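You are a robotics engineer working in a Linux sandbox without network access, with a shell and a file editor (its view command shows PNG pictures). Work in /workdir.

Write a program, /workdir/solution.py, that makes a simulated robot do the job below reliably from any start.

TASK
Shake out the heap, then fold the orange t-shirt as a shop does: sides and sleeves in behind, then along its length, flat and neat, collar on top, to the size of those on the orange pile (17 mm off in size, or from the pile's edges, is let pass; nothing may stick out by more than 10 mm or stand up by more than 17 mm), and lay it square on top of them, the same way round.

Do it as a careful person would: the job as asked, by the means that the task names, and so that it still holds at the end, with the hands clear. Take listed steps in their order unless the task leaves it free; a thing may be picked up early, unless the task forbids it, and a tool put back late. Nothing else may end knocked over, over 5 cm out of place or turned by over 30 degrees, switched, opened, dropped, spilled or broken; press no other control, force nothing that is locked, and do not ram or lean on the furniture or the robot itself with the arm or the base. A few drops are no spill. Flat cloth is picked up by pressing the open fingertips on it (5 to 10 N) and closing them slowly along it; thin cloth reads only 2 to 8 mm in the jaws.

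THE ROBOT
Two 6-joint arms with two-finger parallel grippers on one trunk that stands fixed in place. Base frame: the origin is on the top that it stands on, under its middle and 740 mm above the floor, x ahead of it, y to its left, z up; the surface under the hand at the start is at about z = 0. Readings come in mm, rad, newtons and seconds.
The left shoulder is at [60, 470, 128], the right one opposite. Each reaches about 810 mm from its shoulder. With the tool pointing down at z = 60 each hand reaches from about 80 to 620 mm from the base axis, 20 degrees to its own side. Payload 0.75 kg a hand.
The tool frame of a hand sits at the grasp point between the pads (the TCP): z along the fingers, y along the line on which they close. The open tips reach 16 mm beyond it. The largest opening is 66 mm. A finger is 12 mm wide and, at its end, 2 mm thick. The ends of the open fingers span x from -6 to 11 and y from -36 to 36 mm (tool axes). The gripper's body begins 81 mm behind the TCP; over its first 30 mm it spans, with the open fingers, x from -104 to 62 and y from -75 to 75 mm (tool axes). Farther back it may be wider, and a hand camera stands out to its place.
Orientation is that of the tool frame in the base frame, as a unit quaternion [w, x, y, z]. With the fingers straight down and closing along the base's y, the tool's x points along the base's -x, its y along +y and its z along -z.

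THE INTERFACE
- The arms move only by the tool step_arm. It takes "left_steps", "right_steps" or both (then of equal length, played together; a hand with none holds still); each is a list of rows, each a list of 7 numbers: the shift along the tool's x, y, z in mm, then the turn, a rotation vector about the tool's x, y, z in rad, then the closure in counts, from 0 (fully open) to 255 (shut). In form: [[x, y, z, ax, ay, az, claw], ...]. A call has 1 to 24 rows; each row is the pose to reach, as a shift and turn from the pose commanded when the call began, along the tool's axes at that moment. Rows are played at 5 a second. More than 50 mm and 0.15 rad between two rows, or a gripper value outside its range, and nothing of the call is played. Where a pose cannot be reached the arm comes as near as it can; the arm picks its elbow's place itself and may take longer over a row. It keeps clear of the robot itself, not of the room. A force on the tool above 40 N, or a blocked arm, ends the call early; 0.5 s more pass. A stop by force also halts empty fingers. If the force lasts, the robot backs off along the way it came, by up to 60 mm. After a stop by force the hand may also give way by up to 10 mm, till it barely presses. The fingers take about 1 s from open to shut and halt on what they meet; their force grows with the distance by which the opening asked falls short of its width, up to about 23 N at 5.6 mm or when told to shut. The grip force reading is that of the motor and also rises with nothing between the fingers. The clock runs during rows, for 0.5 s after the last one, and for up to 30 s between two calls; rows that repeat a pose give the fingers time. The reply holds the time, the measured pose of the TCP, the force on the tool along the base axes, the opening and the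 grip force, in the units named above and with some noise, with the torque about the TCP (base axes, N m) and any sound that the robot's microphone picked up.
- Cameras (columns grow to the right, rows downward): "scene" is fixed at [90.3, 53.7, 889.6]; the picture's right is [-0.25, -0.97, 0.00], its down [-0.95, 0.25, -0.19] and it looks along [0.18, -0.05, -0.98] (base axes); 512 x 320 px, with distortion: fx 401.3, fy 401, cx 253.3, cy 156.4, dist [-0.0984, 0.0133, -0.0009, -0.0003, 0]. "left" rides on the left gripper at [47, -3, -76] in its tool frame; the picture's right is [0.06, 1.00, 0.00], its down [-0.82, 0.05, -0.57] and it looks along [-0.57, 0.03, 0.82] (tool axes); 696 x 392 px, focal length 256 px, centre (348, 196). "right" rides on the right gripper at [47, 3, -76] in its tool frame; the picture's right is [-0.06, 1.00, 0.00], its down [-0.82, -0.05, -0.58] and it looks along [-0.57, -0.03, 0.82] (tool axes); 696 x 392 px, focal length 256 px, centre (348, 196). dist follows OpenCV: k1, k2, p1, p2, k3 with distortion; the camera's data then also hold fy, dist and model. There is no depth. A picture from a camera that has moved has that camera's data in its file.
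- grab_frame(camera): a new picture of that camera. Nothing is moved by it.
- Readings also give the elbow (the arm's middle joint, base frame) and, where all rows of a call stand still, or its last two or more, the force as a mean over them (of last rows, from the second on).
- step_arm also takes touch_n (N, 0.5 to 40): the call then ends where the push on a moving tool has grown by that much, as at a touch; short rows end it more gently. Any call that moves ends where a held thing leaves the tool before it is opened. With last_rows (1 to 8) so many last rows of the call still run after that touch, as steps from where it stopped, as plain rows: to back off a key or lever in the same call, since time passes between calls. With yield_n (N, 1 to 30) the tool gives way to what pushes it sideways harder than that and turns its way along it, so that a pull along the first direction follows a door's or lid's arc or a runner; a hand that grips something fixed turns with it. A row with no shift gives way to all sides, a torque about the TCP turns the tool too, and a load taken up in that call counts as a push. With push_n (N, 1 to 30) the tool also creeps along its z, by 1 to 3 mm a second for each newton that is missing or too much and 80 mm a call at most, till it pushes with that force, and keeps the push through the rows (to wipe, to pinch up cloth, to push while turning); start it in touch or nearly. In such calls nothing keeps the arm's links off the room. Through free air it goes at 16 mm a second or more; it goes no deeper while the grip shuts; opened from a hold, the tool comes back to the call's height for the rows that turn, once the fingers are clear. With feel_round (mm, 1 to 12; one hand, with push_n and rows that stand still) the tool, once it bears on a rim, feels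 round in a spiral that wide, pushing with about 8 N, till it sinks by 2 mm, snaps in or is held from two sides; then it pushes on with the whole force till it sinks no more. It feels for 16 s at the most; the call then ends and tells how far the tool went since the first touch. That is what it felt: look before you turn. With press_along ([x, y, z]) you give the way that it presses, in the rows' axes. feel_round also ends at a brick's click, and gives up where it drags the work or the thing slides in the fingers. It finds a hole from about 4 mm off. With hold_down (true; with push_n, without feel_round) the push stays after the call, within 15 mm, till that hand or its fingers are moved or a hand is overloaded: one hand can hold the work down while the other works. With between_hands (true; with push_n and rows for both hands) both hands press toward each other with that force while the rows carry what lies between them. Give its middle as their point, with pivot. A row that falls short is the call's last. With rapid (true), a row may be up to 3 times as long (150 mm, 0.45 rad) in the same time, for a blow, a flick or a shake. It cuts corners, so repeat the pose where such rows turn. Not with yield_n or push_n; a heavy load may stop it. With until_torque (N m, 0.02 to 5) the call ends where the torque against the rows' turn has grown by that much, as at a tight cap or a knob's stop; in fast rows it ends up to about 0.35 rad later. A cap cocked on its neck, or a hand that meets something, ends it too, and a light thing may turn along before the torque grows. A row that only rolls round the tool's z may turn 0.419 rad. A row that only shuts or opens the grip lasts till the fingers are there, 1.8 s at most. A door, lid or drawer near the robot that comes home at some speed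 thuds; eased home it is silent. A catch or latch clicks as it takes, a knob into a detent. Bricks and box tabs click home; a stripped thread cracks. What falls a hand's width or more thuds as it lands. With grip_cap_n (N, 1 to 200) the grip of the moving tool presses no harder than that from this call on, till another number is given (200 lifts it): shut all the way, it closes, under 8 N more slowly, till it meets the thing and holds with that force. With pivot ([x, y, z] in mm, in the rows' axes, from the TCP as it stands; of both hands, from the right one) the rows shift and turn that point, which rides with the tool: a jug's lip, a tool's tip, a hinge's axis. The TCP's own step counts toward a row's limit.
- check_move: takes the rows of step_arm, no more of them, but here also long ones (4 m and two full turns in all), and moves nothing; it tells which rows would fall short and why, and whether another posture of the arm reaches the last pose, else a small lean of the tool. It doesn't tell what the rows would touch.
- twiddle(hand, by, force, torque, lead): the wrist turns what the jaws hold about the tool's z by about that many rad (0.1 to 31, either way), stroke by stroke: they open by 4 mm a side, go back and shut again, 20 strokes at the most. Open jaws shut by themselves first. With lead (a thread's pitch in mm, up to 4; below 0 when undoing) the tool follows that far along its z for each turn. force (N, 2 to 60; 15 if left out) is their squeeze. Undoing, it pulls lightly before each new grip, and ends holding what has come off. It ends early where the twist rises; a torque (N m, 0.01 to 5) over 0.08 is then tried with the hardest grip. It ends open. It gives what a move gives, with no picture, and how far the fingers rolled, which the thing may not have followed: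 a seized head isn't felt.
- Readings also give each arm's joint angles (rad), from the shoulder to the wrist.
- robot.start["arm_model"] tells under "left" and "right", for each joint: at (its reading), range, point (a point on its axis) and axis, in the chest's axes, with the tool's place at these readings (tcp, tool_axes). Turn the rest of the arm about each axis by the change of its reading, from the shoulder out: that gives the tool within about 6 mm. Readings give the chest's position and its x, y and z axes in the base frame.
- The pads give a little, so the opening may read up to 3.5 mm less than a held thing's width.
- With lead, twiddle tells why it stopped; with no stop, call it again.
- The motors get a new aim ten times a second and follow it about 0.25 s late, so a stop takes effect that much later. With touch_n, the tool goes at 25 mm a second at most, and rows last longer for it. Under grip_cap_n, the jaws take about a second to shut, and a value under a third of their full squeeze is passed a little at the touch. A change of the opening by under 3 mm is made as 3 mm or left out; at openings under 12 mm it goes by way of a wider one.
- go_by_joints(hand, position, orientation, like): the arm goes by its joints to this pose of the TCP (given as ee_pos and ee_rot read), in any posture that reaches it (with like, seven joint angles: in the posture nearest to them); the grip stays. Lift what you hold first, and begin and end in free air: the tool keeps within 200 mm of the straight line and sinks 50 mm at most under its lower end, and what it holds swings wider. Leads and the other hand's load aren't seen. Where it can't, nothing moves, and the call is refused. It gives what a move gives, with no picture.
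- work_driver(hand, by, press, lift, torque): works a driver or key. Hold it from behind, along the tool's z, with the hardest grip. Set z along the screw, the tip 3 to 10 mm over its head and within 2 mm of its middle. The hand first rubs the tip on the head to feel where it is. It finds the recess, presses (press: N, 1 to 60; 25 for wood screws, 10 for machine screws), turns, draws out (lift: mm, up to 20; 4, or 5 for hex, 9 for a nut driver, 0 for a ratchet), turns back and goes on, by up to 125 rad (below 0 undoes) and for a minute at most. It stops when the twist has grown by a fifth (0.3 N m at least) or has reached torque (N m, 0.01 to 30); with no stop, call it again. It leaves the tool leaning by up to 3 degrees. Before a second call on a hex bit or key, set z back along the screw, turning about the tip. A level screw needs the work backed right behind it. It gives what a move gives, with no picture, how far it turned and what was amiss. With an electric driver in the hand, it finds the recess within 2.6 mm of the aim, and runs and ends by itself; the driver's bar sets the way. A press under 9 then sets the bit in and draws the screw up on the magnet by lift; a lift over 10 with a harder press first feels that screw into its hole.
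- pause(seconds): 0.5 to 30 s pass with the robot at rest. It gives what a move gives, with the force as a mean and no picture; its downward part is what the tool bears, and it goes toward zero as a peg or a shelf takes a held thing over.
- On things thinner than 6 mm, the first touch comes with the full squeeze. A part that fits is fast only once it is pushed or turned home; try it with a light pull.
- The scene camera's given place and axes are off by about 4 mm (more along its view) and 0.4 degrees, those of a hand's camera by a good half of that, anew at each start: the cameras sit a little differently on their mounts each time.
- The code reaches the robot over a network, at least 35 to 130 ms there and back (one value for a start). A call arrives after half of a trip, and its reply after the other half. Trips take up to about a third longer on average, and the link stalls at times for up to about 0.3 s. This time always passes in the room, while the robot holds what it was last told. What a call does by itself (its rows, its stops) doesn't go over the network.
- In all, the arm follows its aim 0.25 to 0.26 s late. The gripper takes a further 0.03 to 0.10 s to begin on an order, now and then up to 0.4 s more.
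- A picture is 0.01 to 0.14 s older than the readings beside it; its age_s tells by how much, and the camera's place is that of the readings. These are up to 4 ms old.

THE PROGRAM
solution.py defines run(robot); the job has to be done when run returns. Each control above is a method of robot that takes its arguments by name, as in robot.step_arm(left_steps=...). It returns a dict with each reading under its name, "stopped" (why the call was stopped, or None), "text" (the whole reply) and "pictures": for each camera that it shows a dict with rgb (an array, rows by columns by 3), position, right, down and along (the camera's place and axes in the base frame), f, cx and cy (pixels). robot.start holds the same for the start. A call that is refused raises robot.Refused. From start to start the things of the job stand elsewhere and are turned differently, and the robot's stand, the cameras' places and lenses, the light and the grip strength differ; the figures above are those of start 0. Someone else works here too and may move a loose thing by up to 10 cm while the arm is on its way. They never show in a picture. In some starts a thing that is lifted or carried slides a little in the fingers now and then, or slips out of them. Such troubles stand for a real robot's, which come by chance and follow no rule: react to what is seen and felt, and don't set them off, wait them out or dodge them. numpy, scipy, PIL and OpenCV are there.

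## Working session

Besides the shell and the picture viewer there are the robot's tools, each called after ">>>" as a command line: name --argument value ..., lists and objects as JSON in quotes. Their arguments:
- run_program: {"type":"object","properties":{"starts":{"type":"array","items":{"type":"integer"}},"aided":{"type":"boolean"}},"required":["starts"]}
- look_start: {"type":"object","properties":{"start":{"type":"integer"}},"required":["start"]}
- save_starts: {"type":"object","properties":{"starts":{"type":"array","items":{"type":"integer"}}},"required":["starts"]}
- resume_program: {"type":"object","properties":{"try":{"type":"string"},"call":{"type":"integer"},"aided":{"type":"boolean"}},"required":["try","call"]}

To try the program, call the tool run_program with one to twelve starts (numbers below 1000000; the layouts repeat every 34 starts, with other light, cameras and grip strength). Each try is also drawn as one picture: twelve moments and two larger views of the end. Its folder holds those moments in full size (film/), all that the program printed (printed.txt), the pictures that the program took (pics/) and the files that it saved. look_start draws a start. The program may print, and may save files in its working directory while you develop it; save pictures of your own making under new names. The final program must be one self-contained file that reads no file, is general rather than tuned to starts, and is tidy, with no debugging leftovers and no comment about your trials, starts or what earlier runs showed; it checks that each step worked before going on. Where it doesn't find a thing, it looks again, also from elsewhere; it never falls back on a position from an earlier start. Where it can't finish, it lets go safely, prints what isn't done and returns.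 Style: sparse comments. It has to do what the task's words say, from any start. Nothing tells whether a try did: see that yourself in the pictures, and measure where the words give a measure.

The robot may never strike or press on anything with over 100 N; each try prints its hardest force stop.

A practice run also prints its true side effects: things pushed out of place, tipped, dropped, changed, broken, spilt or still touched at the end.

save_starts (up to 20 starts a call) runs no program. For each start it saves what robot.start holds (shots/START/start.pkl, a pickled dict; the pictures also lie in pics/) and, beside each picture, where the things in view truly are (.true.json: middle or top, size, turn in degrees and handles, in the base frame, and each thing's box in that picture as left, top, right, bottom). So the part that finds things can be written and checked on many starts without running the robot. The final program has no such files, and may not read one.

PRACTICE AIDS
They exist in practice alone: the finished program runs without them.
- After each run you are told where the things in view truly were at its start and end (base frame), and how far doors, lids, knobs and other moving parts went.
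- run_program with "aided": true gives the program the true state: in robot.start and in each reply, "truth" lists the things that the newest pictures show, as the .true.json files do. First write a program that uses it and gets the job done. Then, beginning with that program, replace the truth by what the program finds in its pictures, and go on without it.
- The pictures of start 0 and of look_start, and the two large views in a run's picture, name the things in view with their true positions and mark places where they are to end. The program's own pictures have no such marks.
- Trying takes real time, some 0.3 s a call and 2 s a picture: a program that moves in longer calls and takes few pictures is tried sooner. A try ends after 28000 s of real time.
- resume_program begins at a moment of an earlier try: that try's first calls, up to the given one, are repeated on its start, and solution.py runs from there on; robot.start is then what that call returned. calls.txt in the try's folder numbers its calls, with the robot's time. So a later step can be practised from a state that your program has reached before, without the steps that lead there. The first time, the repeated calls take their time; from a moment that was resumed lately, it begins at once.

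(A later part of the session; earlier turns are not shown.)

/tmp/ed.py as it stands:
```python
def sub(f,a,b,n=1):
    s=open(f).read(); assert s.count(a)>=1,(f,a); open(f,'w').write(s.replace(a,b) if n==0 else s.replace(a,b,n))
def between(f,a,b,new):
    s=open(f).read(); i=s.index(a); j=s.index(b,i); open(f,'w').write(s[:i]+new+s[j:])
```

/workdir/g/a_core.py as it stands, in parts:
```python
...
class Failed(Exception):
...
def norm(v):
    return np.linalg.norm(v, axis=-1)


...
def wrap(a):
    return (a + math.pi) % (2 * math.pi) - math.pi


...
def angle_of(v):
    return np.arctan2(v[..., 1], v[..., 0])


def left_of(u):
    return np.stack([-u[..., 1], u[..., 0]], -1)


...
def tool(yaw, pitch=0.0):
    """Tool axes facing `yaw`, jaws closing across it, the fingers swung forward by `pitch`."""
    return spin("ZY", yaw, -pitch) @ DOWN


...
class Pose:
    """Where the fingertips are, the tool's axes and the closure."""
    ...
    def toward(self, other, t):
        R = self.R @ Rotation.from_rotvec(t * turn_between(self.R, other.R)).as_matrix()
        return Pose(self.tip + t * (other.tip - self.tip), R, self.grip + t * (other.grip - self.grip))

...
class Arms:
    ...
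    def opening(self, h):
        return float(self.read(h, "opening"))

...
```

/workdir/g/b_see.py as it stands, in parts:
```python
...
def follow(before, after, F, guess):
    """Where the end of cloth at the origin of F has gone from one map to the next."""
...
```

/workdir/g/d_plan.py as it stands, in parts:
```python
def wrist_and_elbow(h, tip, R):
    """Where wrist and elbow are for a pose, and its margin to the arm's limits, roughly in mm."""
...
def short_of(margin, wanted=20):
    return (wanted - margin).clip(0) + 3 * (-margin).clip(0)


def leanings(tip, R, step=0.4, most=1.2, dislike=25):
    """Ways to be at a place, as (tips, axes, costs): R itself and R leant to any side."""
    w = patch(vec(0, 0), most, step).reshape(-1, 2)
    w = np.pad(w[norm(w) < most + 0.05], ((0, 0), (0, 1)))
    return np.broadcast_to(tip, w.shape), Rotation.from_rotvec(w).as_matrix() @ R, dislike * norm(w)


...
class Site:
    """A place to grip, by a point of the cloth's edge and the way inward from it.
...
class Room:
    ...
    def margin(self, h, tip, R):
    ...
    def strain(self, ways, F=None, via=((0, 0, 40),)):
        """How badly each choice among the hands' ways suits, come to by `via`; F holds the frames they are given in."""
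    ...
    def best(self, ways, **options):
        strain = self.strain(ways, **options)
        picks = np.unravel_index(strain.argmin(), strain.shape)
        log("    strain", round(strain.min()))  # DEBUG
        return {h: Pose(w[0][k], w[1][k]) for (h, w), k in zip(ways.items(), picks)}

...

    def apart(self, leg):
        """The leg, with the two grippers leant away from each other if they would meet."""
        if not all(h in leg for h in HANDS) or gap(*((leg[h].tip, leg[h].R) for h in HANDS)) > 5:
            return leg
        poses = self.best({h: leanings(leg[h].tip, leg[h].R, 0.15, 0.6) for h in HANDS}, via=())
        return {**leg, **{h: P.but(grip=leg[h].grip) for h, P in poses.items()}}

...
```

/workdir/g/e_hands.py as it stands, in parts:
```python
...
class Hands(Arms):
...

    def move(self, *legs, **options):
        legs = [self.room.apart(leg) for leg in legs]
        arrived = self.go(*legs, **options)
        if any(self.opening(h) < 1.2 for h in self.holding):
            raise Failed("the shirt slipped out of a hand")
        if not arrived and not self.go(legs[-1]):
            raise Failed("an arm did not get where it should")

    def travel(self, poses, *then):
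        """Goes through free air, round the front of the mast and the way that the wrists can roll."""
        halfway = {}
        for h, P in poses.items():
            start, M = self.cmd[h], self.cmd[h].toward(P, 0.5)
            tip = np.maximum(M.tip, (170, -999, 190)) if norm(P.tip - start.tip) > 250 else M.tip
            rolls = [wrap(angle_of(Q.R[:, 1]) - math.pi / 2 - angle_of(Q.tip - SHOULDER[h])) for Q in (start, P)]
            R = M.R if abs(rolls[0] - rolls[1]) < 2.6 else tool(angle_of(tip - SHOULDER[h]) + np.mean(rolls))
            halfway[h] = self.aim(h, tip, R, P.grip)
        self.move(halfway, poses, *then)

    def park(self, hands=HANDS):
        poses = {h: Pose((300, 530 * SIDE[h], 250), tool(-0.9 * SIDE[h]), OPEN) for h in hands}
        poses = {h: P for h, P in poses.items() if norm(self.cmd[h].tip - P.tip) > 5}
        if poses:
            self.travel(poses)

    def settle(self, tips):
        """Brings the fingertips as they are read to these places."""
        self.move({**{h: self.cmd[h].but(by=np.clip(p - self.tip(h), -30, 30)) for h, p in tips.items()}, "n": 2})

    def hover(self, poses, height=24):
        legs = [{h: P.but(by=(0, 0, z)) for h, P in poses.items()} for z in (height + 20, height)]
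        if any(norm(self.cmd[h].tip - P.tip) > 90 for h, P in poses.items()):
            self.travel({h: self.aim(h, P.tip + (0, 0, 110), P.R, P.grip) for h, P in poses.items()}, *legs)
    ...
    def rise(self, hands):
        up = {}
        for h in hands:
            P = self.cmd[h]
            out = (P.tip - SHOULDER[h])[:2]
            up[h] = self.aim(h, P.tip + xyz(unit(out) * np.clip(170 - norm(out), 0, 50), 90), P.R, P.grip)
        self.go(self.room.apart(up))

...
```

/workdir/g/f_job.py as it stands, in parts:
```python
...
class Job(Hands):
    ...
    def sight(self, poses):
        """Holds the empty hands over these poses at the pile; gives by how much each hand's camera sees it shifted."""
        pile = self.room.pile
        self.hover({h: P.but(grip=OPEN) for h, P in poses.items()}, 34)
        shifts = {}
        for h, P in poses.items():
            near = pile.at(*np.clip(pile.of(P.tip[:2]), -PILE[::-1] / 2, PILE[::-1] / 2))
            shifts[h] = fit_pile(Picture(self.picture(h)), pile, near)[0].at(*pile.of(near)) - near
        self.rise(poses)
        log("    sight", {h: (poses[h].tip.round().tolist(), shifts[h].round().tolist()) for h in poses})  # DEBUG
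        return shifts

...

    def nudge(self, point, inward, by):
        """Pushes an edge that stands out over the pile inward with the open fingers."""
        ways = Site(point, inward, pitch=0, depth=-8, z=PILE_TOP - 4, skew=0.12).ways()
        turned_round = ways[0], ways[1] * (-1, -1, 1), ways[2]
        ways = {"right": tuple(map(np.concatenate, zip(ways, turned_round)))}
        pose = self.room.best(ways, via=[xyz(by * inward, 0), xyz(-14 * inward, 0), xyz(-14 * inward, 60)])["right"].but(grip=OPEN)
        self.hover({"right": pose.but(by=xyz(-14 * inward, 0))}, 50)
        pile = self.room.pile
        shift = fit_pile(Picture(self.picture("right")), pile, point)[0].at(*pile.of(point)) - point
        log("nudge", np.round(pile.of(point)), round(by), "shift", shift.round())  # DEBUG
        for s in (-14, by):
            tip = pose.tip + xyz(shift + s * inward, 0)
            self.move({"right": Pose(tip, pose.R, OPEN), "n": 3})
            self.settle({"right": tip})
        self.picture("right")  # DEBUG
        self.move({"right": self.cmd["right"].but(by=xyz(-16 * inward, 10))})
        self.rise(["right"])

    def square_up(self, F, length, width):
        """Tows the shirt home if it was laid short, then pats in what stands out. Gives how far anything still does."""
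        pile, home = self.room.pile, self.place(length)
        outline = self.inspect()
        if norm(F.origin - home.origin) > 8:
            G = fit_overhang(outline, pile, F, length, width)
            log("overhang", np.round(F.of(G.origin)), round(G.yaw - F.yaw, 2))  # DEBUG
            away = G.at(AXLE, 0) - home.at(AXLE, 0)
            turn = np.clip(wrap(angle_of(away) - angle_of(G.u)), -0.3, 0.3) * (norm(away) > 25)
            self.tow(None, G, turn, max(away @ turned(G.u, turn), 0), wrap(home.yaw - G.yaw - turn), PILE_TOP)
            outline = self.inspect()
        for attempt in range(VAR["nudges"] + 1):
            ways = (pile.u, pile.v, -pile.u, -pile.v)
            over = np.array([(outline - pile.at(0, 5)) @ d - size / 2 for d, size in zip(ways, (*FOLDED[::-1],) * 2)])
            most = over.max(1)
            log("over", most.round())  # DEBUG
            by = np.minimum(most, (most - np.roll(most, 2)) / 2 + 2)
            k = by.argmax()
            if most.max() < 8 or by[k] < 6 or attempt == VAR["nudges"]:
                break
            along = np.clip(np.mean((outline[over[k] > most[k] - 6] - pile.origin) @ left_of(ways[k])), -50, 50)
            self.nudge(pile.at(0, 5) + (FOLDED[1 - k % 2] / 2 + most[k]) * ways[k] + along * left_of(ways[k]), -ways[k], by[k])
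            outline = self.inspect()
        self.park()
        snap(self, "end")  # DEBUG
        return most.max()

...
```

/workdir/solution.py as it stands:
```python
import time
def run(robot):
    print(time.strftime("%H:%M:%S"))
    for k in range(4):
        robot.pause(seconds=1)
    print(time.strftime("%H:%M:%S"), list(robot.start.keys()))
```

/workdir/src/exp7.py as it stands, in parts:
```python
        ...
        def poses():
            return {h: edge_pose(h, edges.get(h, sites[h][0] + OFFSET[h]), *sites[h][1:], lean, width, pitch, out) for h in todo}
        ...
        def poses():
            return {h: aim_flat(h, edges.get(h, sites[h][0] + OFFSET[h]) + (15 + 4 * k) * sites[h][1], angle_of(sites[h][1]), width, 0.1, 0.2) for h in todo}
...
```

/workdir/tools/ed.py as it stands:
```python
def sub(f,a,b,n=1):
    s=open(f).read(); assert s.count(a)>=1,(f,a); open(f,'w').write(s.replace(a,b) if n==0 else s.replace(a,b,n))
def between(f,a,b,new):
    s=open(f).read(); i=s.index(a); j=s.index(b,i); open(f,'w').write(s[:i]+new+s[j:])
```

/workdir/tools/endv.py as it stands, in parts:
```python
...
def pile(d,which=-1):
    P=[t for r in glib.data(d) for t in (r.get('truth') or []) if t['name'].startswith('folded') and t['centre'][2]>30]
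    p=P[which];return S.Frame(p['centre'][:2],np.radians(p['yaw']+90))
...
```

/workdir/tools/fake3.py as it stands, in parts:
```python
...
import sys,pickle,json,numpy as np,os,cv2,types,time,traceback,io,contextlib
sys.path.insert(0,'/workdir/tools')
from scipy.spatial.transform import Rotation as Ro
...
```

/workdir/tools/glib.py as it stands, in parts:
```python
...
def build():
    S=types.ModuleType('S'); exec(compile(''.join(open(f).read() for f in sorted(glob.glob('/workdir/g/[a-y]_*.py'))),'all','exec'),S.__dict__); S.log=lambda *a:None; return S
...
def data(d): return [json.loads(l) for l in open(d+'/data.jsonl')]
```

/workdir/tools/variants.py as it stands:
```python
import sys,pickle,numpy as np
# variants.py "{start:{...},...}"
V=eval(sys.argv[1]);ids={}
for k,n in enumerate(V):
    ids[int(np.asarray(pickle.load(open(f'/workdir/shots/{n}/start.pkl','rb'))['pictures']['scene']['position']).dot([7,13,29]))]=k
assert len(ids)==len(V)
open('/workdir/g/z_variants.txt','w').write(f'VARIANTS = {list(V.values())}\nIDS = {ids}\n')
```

```bash
cd /workdir; python3 - <<'E'
import sys;sys.path.insert(0,'/workdir/tools')
from ed import *
f='g/e_hands.py'
between(f,'    def move(self','    def park(','''    def move(self, *legs, **options):
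        """Plays the legs; where an arm falls short, it goes on with those that follow."""
        legs = [self.room.apart(leg) for leg in legs]

        def distance(leg):
            return max(norm(self.tip(h) - leg[h].tip) for h in HANDS if h in leg)

        for attempt in range(3):
            arrived = self.go(*legs, **options)
            if any(self.opening(h) < 1.2 for h in self.holding):
                raise Failed("the shirt slipped out of a hand")
            if arrived or distance(legs[-1]) < 15:
                return
            if attempt and self.now["stopped"]:
                break
            legs = legs[np.argmin([distance(leg) for leg in legs]) + 1:] or legs[-1:]
        if distance(legs[-1]) > 30:
            raise Failed("an arm did not get where it should")

    def travel(self, poses, *then):
        """Goes through free air, round the front of the mast and the way that the wrists can roll."""
        legs = [{}, {}, {}]
        for h, P in poses.items():
            start, M = self.cmd[h], self.cmd[h].toward(P, 0.5)
            tip = np.maximum(M.tip, (170, -999, 190)) if norm(P.tip - start.tip) > 250 else M.tip
            rolls = [wrap(angle_of(Q.R[:, 1]) - math.pi / 2 - angle_of(Q.tip - SHOULDER[h])) for Q in (start, P)]
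            R = M.R if abs(rolls[0] - rolls[1]) < 2.6 else tool(angle_of(tip - SHOULDER[h]) + np.mean(rolls))
            M = self.room.clear(h, Pose(tip, R, P.grip))
            legs[0][h], legs[1][h], legs[2][h] = self.room.clear(h, start.toward(M, 0.5)), M, self.room.clear(h, M.toward(P, 0.5))
        self.move(*legs, poses, *then)

''')
sub('g/d_plan.py','''    def apart(self''','''    def clear(self, h, P):
        """The pose, shifted and leant as little as keeps the arm clear."""
        by = np.array(list(itertools.product(range(-120, 121, 40), range(-120, 121, 40), (0, 60))))
        tips, R, cost = leanings(P.tip, P.R, 0.2, 0.8)
        cost = cost + 0.2 * norm(by)[:, None] + short_of(self.margin(h, tips + by[:, None], np.broadcast_to(R, (len(by), *R.shape))))
        i, j = np.unravel_index(cost.argmin(), cost.shape)
        return Pose(P.tip + by[i], R[j], P.grip)

    def apart(self''')
f='g/f_job.py'
between(f,'    def nudge(self','        pile = self.room.pile\n        shift = fit_pile','''    def nudge(self, point, inward, by):
        """Pushes an edge that stands out over the pile inward with the open fingers; False if the hand has no room for it."""
        tips, R, cost = Site(point, inward, depth=-8, z=PILE_TOP - 4, skew=0.2).ways()
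        ways = {"right": (np.concatenate([tips, tips]), np.concatenate([R, R * (-1, -1, 1)]), np.concatenate([cost, cost + 3]))}
        via = [xyz(by * inward, 0), xyz(-14 * inward, 0), xyz(-14 * inward, 60)]
        if self.room.strain(ways, via=via).min() > 35:
            return False
        pose = self.room.best(ways, via=via)["right"].but(grip=OPEN)
        self.hover({"right": pose.but(by=xyz(-14 * inward, 0))}, 50)
''')
sub(f,'''        self.rise(["right"])

''','''        self.rise(["right"])
        return True

''')
sub(f,'''            self.nudge(pile.at(0, 5) + (FOLDED[1 - k % 2] / 2 + most[k]) * ways[k] + along * left_of(ways[k]), -ways[k], by[k])
''','''            middle = pile.at(0, 5) + (FOLDED[1 - k % 2] / 2 + most[k]) * ways[k]
            if not any(self.nudge(middle + a * left_of(ways[k]), -ways[k], by[k]) for a in (along, 0, -60, 60)):
                break
''')
E
time OMP_NUM_THREADS=1 python3 tools/fake3.py 0 1 5 8 16 21 22 24 25 27 28 2>&1 | cut -c1-420 | sed 's/strains \[0, 0, 0, 0, 1, 0, 0,/../'
```

```text
0 t=269 cpu=9.9 lim 646 pile [  99. -257.] [197. -61.] 0.35 c1 [282. -81.] 0.13 c10 [290. -75.] 0.0 c30 ['landing short -0.0 0 cost 9', 'over [ -6. -16.  16.  -7.]', 'over [ -6. -16.  16.  -7.]', 'over [ -6. -16.  16.  -7.]'] strains [6, 0, 0, 0, 0, 1, 0, 0, 6, 3, 6, 1, 6, 17, 6, 17, 6]
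      laid: right -13 row 2 [[149.0, -427.0, 46.0]]
      laid: right -13 row 1 [[149.0, -427.0, 43.0]]
      laid: right -8 row 0 [[150.0, -418.0, 44.0]]
      laid: right -7 row 0 [[150.0, -415.0, 53.0]]
      laid: right -11 row 2 [[150.0, -426.0, 46.0]]
      laid: right -12 row 1 [[150.0, -426.0, 43.0]]
      laid: right -7 row 0 [[151.0, -417.0, 44.0]]
      laid: right -5 row 0 [[151.0, -415.0, 53.0]]
1 t=265 cpu=9.8 lim 562 pile [345. 298.] [201. -47.] 0.35 c2 [282. -81.] 0.13 c10 [290. -75.] 0.0 c30 ['landing short -0.0 0 cost 24', 'over [ 18. -14.  -5.  -6.]', 'over [ 18. -14.  -5.  -6.]', 'over [ 18. -14.  -5.  -6.]'] strains [5, 0, 0, 0, 0, 1, 0, 0, 5, 10, 14, 1, 5, 0, 5, 0, 5]
5 t=279 cpu=9.5 lim 552 pile [341. 236.] [201. -47.] 0.35 c4 [300. -45.] 0.2 c11 [240. -75.] 0.0 c37 ['landing short -0.0 0 cost 34', 'over [ 18. -14.  -6.  -5.]', 'over [ 18. -14.  -6.  -5.]', 'over [ 18. -14.  -6.  -5.]'] strains [6, 0, 0, 0, 0, 0, 0, 0, 6, 31, 3, 1, 6, 0, 6, 0, 6]
      lifted: left -25 row 18 [[450.0, -217.0, 258.0]]
      hung: left -7 row 0 [[477.0, -231.0, 234.0]]
      hung: left -6 row 0 [[477.0, -230.0, 233.0]]
      hung: left -21 row 6 [[452.0, -218.0, 212.0]]
8 t=271 cpu=9.6 lim 548 pile [ -40. -235.] [115. -47.] 0.35 c6 [282. -81.] 0.13 c10 [222. -57.] 0.34 c38 ['landing short -0.0 0 cost 32', 'over [ -6. -17.  17.  -7.]', 'over [ -6. -16.  17.  -7.]', 'over [ -6. -16.  17.  -7.]'] strains [2, 0, 0, 0, 4, 2, 4, 0, 2, 14, 18, 1, 2, 2, 2, 2, 2]
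      flat: left -7 row 14 [[75.0, 356.0, 112.0]]
16 t=238 cpu=8.8 lim 698 pile [  89. -270.] [197. -61.] 0.35 c1 [ 332. -127.] 0.0 c10 [290. -75.] 0.0 c30 ['landing short -0.0 0 cost 11', 'over [ -6. -15.  16.  -6.]'] strains [6, 0, 0, 0, 0, 1, 0, 0, 6, 5, 6, 1, 6]
21 t=293 cpu=9.6 lim 554 pile [309. 376.] [197. -61.] 0.35 c1 [ 300. -127.] 0.0 c10 [290. -75.] 0.0 c30 ['landing short -0.15 200 cost 97', 'overhang [ -8. -39.] -0.06', 'over [ 18. -14.  -6.  -5.]', 'over [ 18. -14.  -6.  -5.]', 'over [ 18. -14.  -6.  -5.]'] strains [5, 0, 0, 0, 0, 1, 0, 0, 5, 12, 4, 1, 5, 0, 0, 5, 0, 5, 0, 5]
22 t=291 cpu=9.4 lim 554 pile [331. 136.] [165. -79.] 0.35 c10 [232.  23.] 0.0 c24 [190.  57.] -0.33 c55 ['landing short -0.0 0 cost 6', 'over [ -6. -14.  -5.  16.]', 'over [ -6. -14.  -6.  16.]', 'over [ -6. -14.  -5.  16.]'] strains [7, 1, 0, 0, 0, 1, 0, 0, 7, 2, 4, 4, 7, 1, 7, 1, 7]
24 t=301 cpu=9.9 lim 496 pile [ -96. -222.] [ 65. -47.] 0.35 c9 [ 232. -109.] 0.0 c10 [190. -75.] 0.27 c33 ['landing short -0.0 100 cost 71', 'overhang [-5. 18.] 0.0', 'over [ -6. -15.  17.  -7.]', 'over [ -6. -15.  17.  -7.]', 'over [ -6. -15.  17.  -7.]'] strains [1, 0, 0, 0, 2, 0, 7, 0, 2, 11, 0, 1, 2, 0, 0, 2, 0, 2, 0, 2]
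      towed: right -30 row 3 [[-81.0, -306.0, 176.0]]
25 t=316 cpu=10.1 lim 532 pile [ -85. -200.] [101. -47.] 0.35 c7 [ 232. -109.] 0.0 c10 [190. -75.] 0.27 c33 ['landing short -0.0 140 cost 71', 'overhang [-14. -17.] -0.0', 'over [ 16. -16.  -7.  -8.]', 'over [ 16. -16.  -7.  -8.]', 'over [ 16. -16.  -7.  -8.]'] strains [2, 0, 0, 0, 4, 0, 7, 0, 2, 5, 0, 2, 2, 0, 0, 2, 2, 2, 2, 2]
      towed: right -35 row 7 [[35.0, -307.0, 189.0]]
      laid: right -32 row 4 [[-3.0, -126.0, 161.0]]
      laid: right -33 row 5 [[-4.0, -126.0, 161.0]]
27 t=310 cpu=10.3 lim 540 pile [ -70. -235.] [ 97. -47.] 0.35 c7 [ 286. -127.] 0.0 c10 [190. -75.] 0.27 c33 ['landing short -0.0 120 cost 72', 'overhang [17. 23.] 0.13', 'over [-6. 15. -6. -7.]', 'over [-6. 15. -6. -7.]', 'over [-6. 15. -6. -7.]'] strains [2, 0, 0, 0, 2, 0, 7, 0, 2, 3, 6, 1, 2, 0, 0, 2, 0, 2, 0, 2]
      towed: right -48 row 6 [[36.0, -322.0, 189.0]]
28 t=308 cpu=9.9 lim 548 pile [351. 392.] [197. -61.] 0.35 c1 [282. -81.] 0.13 c10 [290. -75.] 0.0 c30 ['landing short -0.45 240 cost 116', 'overhang [2. 3.] -0.01', 'over [ -6. -14.  18.  -6.]', 'over [ -6. -14.  18.  -6.]', 'over [ -6. -14.  18.  -6.]'] strains [4, 0, 0, 0, 0, 1, 0, 0, 4, 17, 0, 1, 4, 0, 0, 4, 0, 4, 0, 4]
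real	1m26.720s
user	2m31.148s
sys	0m7.710s
```

>>> save_starts --starts '[102,103,104,105,107,110,113,114,119,123,124,126]'

```text
shots/102: start.pkl, pics/000_scene.true.json, pics/000_right.true.json, pics/000_left.true.json
shots/103: start.pkl, pics/000_scene.true.json, pics/000_right.true.json, pics/000_left.true.json
shots/104: start.pkl, pics/000_scene.true.json, pics/000_right.true.json, pics/000_left.true.json
shots/105: start.pkl, pics/000_scene.true.json, pics/000_right.true.json, pics/000_left.true.json
shots/107: start.pkl, pics/000_scene.true.json, pics/000_right.true.json, pics/000_left.true.json
shots/110: start.pkl, pics/000_scene.true.json, pics/000_right.true.json, pics/000_left.true.json
shots/113: start.pkl, pics/000_scene.true.json, pics/000_right.true.json, pics/000_left.true.json
shots/114: start.pkl, pics/000_scene.true.json, pics/000_right.true.json, pics/000_left.true.json
shots/119: start.pkl, pics/000_scene.true.json, pics/000_right.true.json, pics/000_left.true.json
shots/123: start.pkl, pics/000_scene.true.json, pics/000_right.true.json, pics/000_left.true.json
shots/124: start.pkl, pics/000_scene.true.json, pics/000_right.true.json, pics/000_left.true.json
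shots/126: start.pkl, pics/000_scene.true.json, pics/000_right.true.json, pics/000_left.true.json
```

```bash
cd /workdir; grep -n -B8 -A2 "TIGHT right -48" /tmp/fk/27/log.txt | cut -c1-200; python3 - <<'E'
import sys,json;sys.path.insert(0,'tools');import glib,numpy as np
S=glib.build()
D=[json.loads(l) for l in open('/tmp/fk/27/data.jsonl')]
for r in D[-32:-18]:
    c=r['cmd']['right'];R=np.array(c[1]);t=np.array(c[0]);w,e,s=S.wrist_and_elbow('right',t,R)
    print(round(r['time']),t.round(),'z',R[:,2].round(2),'x',R[:,0].round(2),w.round(),e.round(),round(s))
E
```

```text
195-[t=248.8 r=14] 1r  | r [-25,-262,72] e[0,0,3] op 3.0 F[0,0,4]
196-GRIP right op 3.0 in 18 side -1
197-[t=251.9 r=14] 12r  | r [-159,-229,72] e[0,0,3] op 3.0 F[0,0,4]
198-[t=252.9 r=14] 2r  | r [-159,-229,59] e[0,0,3] op 3.0 F[0,0,4]
199-== towed 20
200-[t=254.7 r=14] 5r  | r [-187,-227,71] e[0,0,3] op 44.0 F[0,0,4]
201-[t=255.9 r=14] 3r  | r [-187,-227,161] e[0,0,3] op 44.0 F[0,0,4]
202-[t=260.9 r=14] 22r  | r [300,-530,250] e[0,0,3] op 66.0 F[0,0,4]
203:    TIGHT right -48 row 6 [[36.0, -322.0, 189.0]]
204-== laid 21
205-    strain 2
241 [-156. -228.   92.] z [ 0.29 -0.03 -0.96] x [ 0.09  1.   -0.  ] [-220. -222.  299.] [ -14. -405.  418.] 149
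242 [-156. -228.  182.] z [ 0.29 -0.03 -0.96] x [0.09 1.   0.  ] [-220. -222.  388.] [   3. -420.  424.] 94
244 [ -25. -262.   82.] z [ 0.3   0.01 -0.96] x [-0.04  1.   -0.  ] [ -88. -264.  289.] [  65. -477.  434.] 90
248 [ -25. -262.   41.] z [ 0.3   0.01 -0.96] x [-0.04  1.   -0.  ] [ -89. -265.  248.] [  50. -456.  433.] 84
249 [ -25. -262.   72.] z [ 0.3   0.01 -0.96] x [-0.04  1.   -0.  ] [ -89. -265.  278.] [  62. -473.  434.] 93
252 [-159. -229.   72.] z [ 0.29 -0.03 -0.96] x [0.09 1.   0.  ] [-222. -224.  278.] [ -21. -399.  415.] 153
253 [-159. -229.   59.] z [ 0.29 -0.03 -0.96] x [0.09 1.   0.  ] [-223. -224.  266.] [ -25. -396.  412.] 154
255 [-187. -227.   71.] z [ 0.29 -0.03 -0.96] x [0.09 1.   0.  ] [-250. -221.  277.] [ -39. -391.  406.] 156
256 [-187. -227.  161.] z [ 0.29 -0.03 -0.96] x [0.09 1.   0.  ] [-250. -221.  367.] [ -20. -406.  417.] 101
261 [ 300. -530.  250.] z [-0. -0. -1.] x [-0.62 -0.78 -0.  ] [ 300. -530.  466.] [  11. -458.  430.] 94
265 [-100. -246.  362.] z [-0.69 -0.21 -0.7 ] x [-0.67 -0.21  0.72] [  48. -200.  513.] [  61. -489.  433.] 44
270 [  88. -253.  156.] z [-0.  0. -1.] x [ 1.   -0.09 -0.  ] [  88. -253.  372.] [  50. -546.  424.] 132
271 [  88. -253.   96.] z [-0.  0. -1.] x [ 1.   -0.09  0.  ] [  88. -253.  312.] [  53. -527.  429.] 90
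273 [ 125. -235.   46.] z [-0.  0. -1.] x [ 1.   -0.09  0.  ] [ 125. -235.  262.] [  59. -472.  434.] 82
```

```bash
cd /workdir; python3 - <<'E'
import sys;sys.path.insert(0,'/workdir/tools')
from ed import *
f='g/e_hands.py'
sub(f,'''        legs = [{}, {}, {}]
''','''        n = 1 + int(max(norm(P.tip - self.cmd[h].tip) for h, P in poses.items()) / 180)
        legs = [{} for _ in range(2 * n - 1)]
''')
sub(f,'''            legs[0][h], legs[1][h], legs[2][h] = self.room.clear(h, start.toward(M, 0.5)), M, self.room.clear(h, M.toward(P, 0.5))
''','''            for k, leg in enumerate(legs, 1):
                leg[h] = self.room.clear(h, start.toward(M, k / n) if k < n else M.toward(P, k / n - 1))
''')
E
time OMP_NUM_THREADS=1 python3 tools/fake3.py 0 1 24 25 27 28 2>&1 | cut -c1-120 | sed 's/strains \[0, 0, 0, 0, 1, 0, 0,/../'
python3 tools/variants.py "{102:dict(lean=.3,scoop=10,run=15,cuff=0,lay=.55,open=40),104:dict(lean=.3,scoop=25,run=15,cuff=20,lay=.8,open=40),105:dict(lean=.5,scoop=10,run=-10,cuff=0,lay=.55,open=26),110:dict(lean=.15,scoop=0,run=15,cuff=20,lay=.55,open=26),113:dict(lean=.5,scoop=25,run=30,cuff=20,lay=.8,open=26),119:dict(lean=.3,scoop=0,run=-10,cuff=0,lay=.8,open=40),126:dict(lean=.3,scoop=10,run=15,cuff=20,lay=.55,open=40),103:dict(lean=.3,scoop=10,run=15,cuff=0,lay=.55,open=40),107:dict(lean=.3,scoop=25,run=-10,cuff=20,lay=.55,open=26),114:dict(lean=.15,scoop=10,run=15,cuff=0,lay=.55,open=26),124:dict(lean=.5,scoop=10,run=30,cuff=20,lay=.8,open=40),123:dict(lean=.3,scoop=10,run=15,cuff=0,lay=.55,open=40)}"; python3 tools/build.py; python3 -c "import solution"
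```

```text
0 t=273 cpu=12.6 lim 646 pile [  99. -257.] [197. -61.] 0.35 c1 [282. -81.] 0.13 c10 [290. -75.] 0.0 c30 ['landing short
      laid: right -13 row 2 [[149.0, -427.0, 46.0]]
      laid: right -13 row 1 [[149.0, -427.0, 43.0]]
      laid: right -8 row 0 [[150.0, -418.0, 44.0]]
      laid: right -7 row 0 [[150.0, -415.0, 53.0]]
      laid: right -11 row 2 [[150.0, -426.0, 46.0]]
      laid: right -12 row 1 [[150.0, -426.0, 43.0]]
      laid: right -7 row 0 [[151.0, -417.0, 44.0]]
      laid: right -5 row 0 [[151.0, -415.0, 53.0]]
1 t=268 cpu=12.2 lim 562 pile [345. 298.] [201. -47.] 0.35 c2 [282. -81.] 0.13 c10 [290. -75.] 0.0 c30 ['landing short -
24 t=308 cpu=13.2 lim 496 pile [ -96. -222.] [ 65. -47.] 0.35 c9 [ 232. -109.] 0.0 c10 [190. -75.] 0.27 c33 ['landing sh
      towed: right -31 row 6 [[-50.0, -317.0, 179.0]]
25 t=323 cpu=13.1 lim 532 pile [ -85. -200.] [101. -47.] 0.35 c7 [ 232. -109.] 0.0 c10 [190. -75.] 0.27 c33 ['landing sh
      towed: right -30 row 7 [[15.0, -298.0, 187.0]]
      laid: right -33 row 6 [[13.0, -141.0, 164.0]]
      laid: right -33 row 6 [[12.0, -141.0, 164.0]]
27 t=315 cpu=13.6 lim 540 pile [ -70. -235.] [ 97. -47.] 0.35 c7 [ 286. -127.] 0.0 c10 [190. -75.] 0.27 c33 ['landing sh
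      towed: right -32 row 8 [[29.0, -319.0, 188.0]]
28 t=307 cpu=13.1 lim 548 pile [351. 392.] [197. -61.] 0.35 c1 [282. -81.] 0.13 c10 [290. -75.] 0.0 c30 ['landing short 
real	0m55.378s
user	1m44.463s
sys	0m4.501s
```

```bash
cd /workdir; ls; wc -l solution.py g/*.py; cat g/z_variants.txt | head -30
```

```text
g
pics
runs
shots
solution.py
src
start0
tools
view
  1409 solution.py
   223 g/a_core.py
   159 g/b_see.py
   140 g/c_find.py
   146 g/d_plan.py
   157 g/e_hands.py
   514 g/f_job.py
    68 g/z_debug.py
  2816 total
VARIANTS = [{'lean': 0.3, 'scoop': 10, 'run': 15, 'cuff': 0, 'lay': 0.55, 'open': 40}, {'lean': 0.3, 'scoop': 25, 'run': 15, 'cuff': 20, 'lay': 0.8, 'open': 40}, {'lean': 0.5, 'scoop': 10, 'run': -10, 'cuff': 0, 'lay': 0.55, 'open': 26}, {'lean': 0.15, 'scoop': 0, 'run': 15, 'cuff': 20, 'lay': 0.55, 'open': 26}, {'lean': 0.5, 'scoop': 25, 'run': 30, 'cuff': 20, 'lay': 0.8, 'open': 26}, {'lean': 0.3, 'scoop': 0, 'run': -10, 'cuff': 0, 'lay': 0.8, 'open': 40}, {'lean': 0.3, 'scoop': 10, 'run': 15, 'cuff': 20, 'lay': 0.55, 'open': 40}, {'lean': 0.3, 'scoop': 10, 'run': 15, 'cuff': 0, 'lay': 0.55, 'open': 40}, {'lean': 0.3, 'scoop': 25, 'run': -10, 'cuff': 20, 'lay': 0.55, 'open': 26}, {'lean': 0.15, 'scoop': 10, 'run': 15, 'cuff': 0, 'lay': 0.55, 'open': 26}, {'lean': 0.5, 'scoop': 10, 'run': 30, 'cuff': 20, 'lay': 0.8, 'open': 40}, {'lean': 0.3, 'scoop': 10, 'run': 15, 'cuff': 0, 'lay': 0.55, 'open': 40}]
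IDS = {28564: 0, 31673: 1, 24052: 2, 27621: 3, 25728: 4, 26771: 5, 33087: 6, 35399: 7, 34020: 8, 32397: 9, 30569: 10, 25297: 11}
```

>>> run_program --starts '[102,103,104,105,107,110,113,114,119,123,124,126]' --aided true

```text
start 102: the program ran to its end; ended at 230 s after 130 calls; force stops 0; side effects: none; picture: runs/020_start102/film.png
truly, at the start (base frame, mm): orange t-shirt middle [296.0, 54.0, 32.0], its own corners (two of the hem, then the upper outer ends) [[225.0, 17.0, 1.0], [288.0, 54.0, 1.0], [382.0, -17.0, 1.0], [214.0, 101.0, 1.0]], the middle of its top edge [382.0, 68.0, 5.0], 21% lying open; folded orange t-shirt middle [99.0, -257.0, 39.0], turned -95.0 degrees; folded orange t-shirt middle [109.0, -259.0, 18.0], turned -98.0 degrees; shirt board middle [96.0, -252.0, 4.0], turned -97.0 degrees
truly, at the end (base frame, mm): orange t-shirt middle [89.0, -260.0, 63.0], its own corners (two of the hem, then the upper outer ends) [[192.0, -227.0, 72.0], [203.0, -305.0, 65.0], [109.0, -213.0, 79.0], [94.0, -299.0, 57.0]], the middle of its top edge [189.0, -261.0, 57.0], 26% lying open; folded orange t-shirt middle [94.0, -265.0, 39.0], turned -99.0 degrees; folded orange t-shirt middle [109.0, -260.0, 18.0], turned -98.0 degrees; shirt board middle [96.0, -252.0, 4.0], turned -97.0 degrees

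start 103: the program ran to its end; ended at 287 s after 176 calls; force stops 0; side effects: none; picture: runs/020_start103/film.png
truly, at the start (base frame, mm): orange t-shirt middle [114.0, 34.0, 32.0], its own corners (two of the hem, then the upper outer ends) [[191.0, 15.0, 1.0], [119.0, 29.0, 1.0], [94.0, 143.0, 1.0], [145.0, -56.0, 1.0]], the middle of its top edge [39.0, 80.0, 5.0], 21% lying open; folded orange t-shirt middle [345.0, 298.0, 39.0], turned 71.0 degrees; folded orange t-shirt middle [335.0, 295.0, 18.0], turned 69.0 degrees; shirt board middle [346.0, 292.0, 4.0], turned 70.0 degrees
truly, at the end (base frame, mm): orange t-shirt middle [365.0, 297.0, 62.0], its own corners (two of the hem, then the upper outer ends) [[247.0, 281.0, 56.0], [290.0, 389.0, 60.0], [349.0, 270.0, 55.0], [351.0, 327.0, 69.0]], the middle of its top edge [277.0, 331.0, 56.0], 27% lying open; folded orange t-shirt middle [345.0, 298.0, 39.0], turned 71.0 degrees; folded orange t-shirt middle [335.0, 295.0, 18.0], turned 69.0 degrees; shirt board middle [346.0, 292.0, 4.0], turned 70.0 degrees

start 104: the program ran to its end; ended at 233 s after 136 calls; force stops 0; side effects: shirt is still touched; picture: runs/020_start104/film.png
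truly, at the start (base frame, mm): orange t-shirt middle [260.0, 128.0, 32.0], its own corners (two of the hem, then the upper outer ends) [[181.0, 114.0, 1.0], [252.0, 131.0, 1.0], [322.0, 36.0, 1.0], [195.0, 198.0, 1.0]], the middle of its top edge [346.0, 117.0, 5.0], 21% lying open
truly, at the end (base frame, mm): orange t-shirt middle [-19.0, -278.0, 67.0], its own corners (two of the hem, then the upper outer ends) [[38.0, -254.0, 53.0], [71.0, -324.0, 56.0], [-17.0, -268.0, 83.0], [-44.0, -171.0, 59.0]], the middle of its top edge [84.0, -262.0, 51.0], 27% lying open
Trouble: an arm did not get where it should.
Not done: the shirt does not lie neatly folded on the pile.

start 105: the program ran to its end; ended at 269 s after 161 calls; force stops 0; side effects: none; picture: runs/020_start105/film.png
truly, at the start (base frame, mm): orange t-shirt middle [389.0, 28.0, 32.0], its own corners (two of the hem, then the upper outer ends) [[313.0, 4.0, 1.0], [382.0, 29.0, 1.0], [462.0, -57.0, 1.0], [317.0, 89.0, 1.0]], the middle of its top edge [477.0, 26.0, 5.0], 21% lying open; folded orange t-shirt middle [150.0, -202.0, 39.0], turned -83.0 degrees; folded orange t-shirt middle [162.0, -193.0, 18.0], turned -85.0 degrees; shirt board middle [147.0, -198.0, 4.0], turned -84.0 degrees
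truly, at the end (base frame, mm): orange t-shirt middle [129.0, -199.0, 70.0], its own corners (two of the hem, then the upper outer ends) [[205.0, -171.0, 68.0], [218.0, -230.0, 53.0], [159.0, -165.0, 79.0], [117.0, -207.0, 78.0]], the middle of its top edge [224.0, -209.0, 80.0], 23% lying open; folded orange t-shirt middle [153.0, -227.0, 39.0], turned -82.0 degrees; folded orange t-shirt middle [163.0, -201.0, 18.0], turned -86.0 degrees; shirt board middle [147.0, -198.0, 4.0], turned -84.0 degrees

start 107: the program ran to its end; ended at 323 s after 184 calls; force stops 0; side effects: none; picture: runs/020_start107/film.png
truly, at the start (base frame, mm): orange t-shirt middle [167.0, -41.0, 32.0], its own corners (two of the hem, then the upper outer ends) [[244.0, -19.0, 1.0], [175.0, -43.0, 1.0], [98.0, 46.0, 1.0], [238.0, -104.0, 1.0]], the middle of its top edge [80.0, -36.0, 5.0], 21% lying open; folded orange t-shirt middle [341.0, 236.0, 39.0], turned 116.0 degrees; folded orange t-shirt middle [334.0, 231.0, 18.0], turned 113.0 degrees; shirt board middle [346.0, 233.0, 4.0], turned 114.0 degrees
truly, at the end (base frame, mm): orange t-shirt middle [358.0, 201.0, 65.0], its own corners (two of the hem, then the upper outer ends) [[267.0, 165.0, 63.0], [286.0, 126.0, 51.0], [320.0, 247.0, 51.0], [356.0, 170.0, 56.0]], the middle of its top edge [264.0, 199.0, 65.0], 27% lying open; folded orange t-shirt middle [326.0, 216.0, 39.0], turned 106.0 degrees; folded orange t-shirt middle [334.0, 230.0, 18.0], turned 113.0 degrees; shirt board middle [346.0, 233.0, 4.0], turned 114.0 degrees

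start 110: the program ran to its end; ended at 236 s after 135 calls; force stops 0; side effects: none; picture: runs/020_start110/film.png
truly, at the start (base frame, mm): orange t-shirt middle [235.0, 5.0, 32.0], its own corners (two of the hem, then the upper outer ends) [[155.0, 9.0, 1.0], [228.0, 9.0, 1.0], [274.0, -99.0, 1.0], [188.0, 87.0, 1.0]], the middle of its top edge [316.0, -26.0, 5.0], 21% lying open; folded orange t-shirt middle [-19.0, -229.0, 39.0], turned -90.0 degrees; folded orange t-shirt middle [-9.0, -226.0, 18.0], turned -92.0 degrees; shirt board middle [-21.0, -224.0, 4.0], turned -91.0 degrees
truly, at the end (base frame, mm): orange t-shirt middle [-17.0, -239.0, 63.0], its own corners (two of the hem, then the upper outer ends) [[100.0, -187.0, 59.0], [95.0, -295.0, 65.0], [-4.0, -210.0, 69.0], [-49.0, -244.0, 55.0]], the middle of its top edge [77.0, -221.0, 62.0], 27% lying open
Trouble: an arm did not get where it should.
Not done: the shirt does not lie neatly folded on the pile.

start 113: the program ran to its end; ended at 271 s after 156 calls; force stops 0; side effects: none; picture: runs/020_start113/film.png
truly, at the start (base frame, mm): orange t-shirt middle [365.0, 75.0, 32.0], its own corners (two of the hem, then the upper outer ends) [[286.0, 83.0, 1.0], [359.0, 79.0, 1.0], [399.0, -31.0, 1.0], [322.0, 159.0, 1.0]], the middle of its top edge [445.0, 40.0, 5.0], 20% lying open; folded orange t-shirt middle [181.0, -209.0, 39.0], turned -94.0 degrees; folded orange t-shirt middle [191.0, -210.0, 18.0], turned -97.0 degrees; shirt board middle [178.0, -204.0, 4.0], turned -95.0 degrees
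truly, at the end (base frame, mm): orange t-shirt middle [181.0, -157.0, 57.0], its own corners (two of the hem, then the upper outer ends) [[253.0, -176.0, 77.0], [264.0, -263.0, 64.0], [199.0, -105.0, 33.0], [222.0, -4.0, 1.0]], the middle of its top edge [145.0, -189.0, 54.0], 26% lying open; folded orange t-shirt middle [182.0, -209.0, 39.0], turned -95.0 degrees; folded orange t-shirt middle [191.0, -210.0, 18.0], turned -97.0 degrees; shirt board middle [178.0, -204.0, 4.0], turned -95.0 degrees

start 114: the program ran to its end; ended at 294 s after 172 calls; force stops 0; side effects: none; picture: runs/020_start114/film.png
truly, at the start (base frame, mm): orange t-shirt middle [171.0, -88.0, 32.0], its own corners (two of the hem, then the upper outer ends) [[251.0, -87.0, 1.0], [177.0, -92.0, 1.0], [126.0, 13.0, 1.0], [223.0, -168.0, 1.0]], the middle of its top edge [87.0, -62.0, 5.0], 21% lying open; folded orange t-shirt middle [321.0, 253.0, 39.0], turned 95.0 degrees; folded orange t-shirt middle [309.0, 246.0, 18.0], turned 93.0 degrees; shirt board middle [325.0, 249.0, 4.0], turned 94.0 degrees
truly, at the end (base frame, mm): orange t-shirt middle [299.0, 240.0, 62.0], its own corners (two of the hem, then the upper outer ends) [[205.0, 210.0, 77.0], [193.0, 298.0, 61.0], [292.0, 201.0, 65.0], [290.0, 276.0, 63.0]], the middle of its top edge [215.0, 256.0, 67.0], 27% lying open; folded orange t-shirt middle [290.0, 230.0, 39.0], turned 80.0 degrees; folded orange t-shirt middle [309.0, 246.0, 18.0], turned 92.0 degrees; shirt board middle [325.0, 249.0, 4.0], turned 94.0 degrees

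start 119: the program ran to its end; ended at 262 s after 156 calls; force stops 0; side effects: none; picture: runs/020_start119/film.png
truly, at the start (base frame, mm): orange t-shirt middle [349.0, 67.0, 32.0], its own corners (two of the hem, then the upper outer ends) [[276.0, 35.0, 1.0], [342.0, 68.0, 1.0], [431.0, -9.0, 1.0], [270.0, 119.0, 1.0]], the middle of its top edge [436.0, 75.0, 5.0], 21% lying open; folded orange t-shirt middle [164.0, -237.0, 39.0], turned -116.0 degrees; folded orange t-shirt middle [173.0, -233.0, 18.0], turned -118.0 degrees; shirt board middle [164.0, -232.0, 4.0], turned -117.0 degrees
truly, at the end (base frame, mm): orange t-shirt middle [155.0, -207.0, 72.0], its own corners (two of the hem, then the upper outer ends) [[262.0, -253.0, 58.0], [149.0, -107.0, 14.0], [166.0, -204.0, 89.0], [136.0, -233.0, 59.0]], the middle of its top edge [244.0, -246.0, 64.0], 23% lying open; folded orange t-shirt middle [164.0, -240.0, 39.0], turned -115.0 degrees; folded orange t-shirt middle [173.0, -235.0, 18.0], turned -118.0 degrees; shirt board middle [164.0, -233.0, 4.0], turned -117.0 degrees

start 123: the program ran to its end; ended at 255 s after 136 calls; force stops 0; side effects: none; picture: runs/020_start123/film.png
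truly, at the start (base frame, mm): orange t-shirt middle [126.0, 95.0, 32.0], its own corners (two of the hem, then the upper outer ends) [[205.0, 107.0, 1.0], [133.0, 92.0, 1.0], [66.0, 188.0, 1.0], [190.0, 24.0, 1.0]], the middle of its top edge [40.0, 108.0, 5.0], 21% lying open; folded orange t-shirt middle [309.0, 376.0, 39.0], turned 110.0 degrees; folded orange t-shirt middle [301.0, 367.0, 18.0], turned 108.0 degrees; shirt board middle [314.0, 373.0, 4.0], turned 109.0 degrees
truly, at the end (base frame, mm): orange t-shirt middle [172.0, 54.0, 28.0], its own corners (two of the hem, then the upper outer ends) [[169.0, 73.0, 9.0], [199.0, 87.0, 8.0], [154.0, 188.0, 7.0], [119.0, 127.0, 25.0]], the middle of its top edge [140.0, 135.0, 32.0], 23% lying open; folded orange t-shirt middle [309.0, 376.0, 39.0], turned 110.0 degrees; folded orange t-shirt middle [301.0, 367.0, 18.0], turned 108.0 degrees; shirt board middle [314.0, 373.0, 4.0], turned 109.0 degrees
Trouble: the shirt slipped out of a hand.
Not done: the shirt does not lie neatly folded on the pile.

start 124: the program ran to its end; ended at 206 s after 109 calls; force stops 0; side effects: none; picture: runs/020_start124/film.png
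truly, at the start (base frame, mm): orange t-shirt middle [110.0, -161.0, 32.0], its own corners (two of the hem, then the upper outer ends) [[186.0, -184.0, 1.0], [115.0, -166.0, 1.0], [99.0, -50.0, 1.0], [135.0, -252.0, 1.0]], the middle of its top edge [39.0, -110.0, 5.0], 21% lying open; folded orange t-shirt middle [331.0, 136.0, 39.0], turned 77.0 degrees; folded orange t-shirt middle [322.0, 137.0, 18.0], turned 74.0 degrees; shirt board middle [333.0, 131.0, 4.0], turned 76.0 degrees
truly, at the end (base frame, mm): orange t-shirt middle [156.0, -120.0, 13.0], its own corners (two of the hem, then the upper outer ends) [[127.0, -178.0, 32.0], [221.0, -138.0, 32.0], [258.0, -86.0, 17.0], [203.0, -160.0, 30.0]], the middle of its top edge [218.0, -149.0, 14.0], 32% lying open
Trouble: an arm did not get where it should.
Not done: the shirt does not lie neatly folded on the pile.

start 126: the program ran to its end; ended at 265 s after 151 calls; force stops 0; side effects: none; picture: runs/020_start126/film.png
truly, at the start (base frame, mm): orange t-shirt middle [156.0, 54.0, 32.0], its own corners (two of the hem, then the upper outer ends) [[76.0, 49.0, 1.0], [149.0, 58.0, 1.0], [206.0, -45.0, 1.0], [100.0, 131.0, 1.0]], the middle of its top edge [240.0, 32.0, 5.0], 21% lying open
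truly, at the end (base frame, mm): orange t-shirt middle [5.0, -204.0, 48.0], its own corners (two of the hem, then the upper outer ends) [[68.0, -172.0, 9.0], [106.0, -216.0, 10.0], [35.0, -164.0, 36.0], [7.0, -243.0, 63.0]], the middle of its top edge [81.0, -174.0, 7.0], 24% lying open; folded orange t-shirt middle [-87.0, -236.0, 39.0], turned -71.0 degrees; folded orange t-shirt middle [-81.0, -228.0, 18.0], turned -73.0 degrees; shirt board middle [-94.0, -234.0, 4.0], turned -72.0 degrees
Trouble: the fingers did not get the cloth.
Not done: the shirt does not lie neatly folded on the pile.
```

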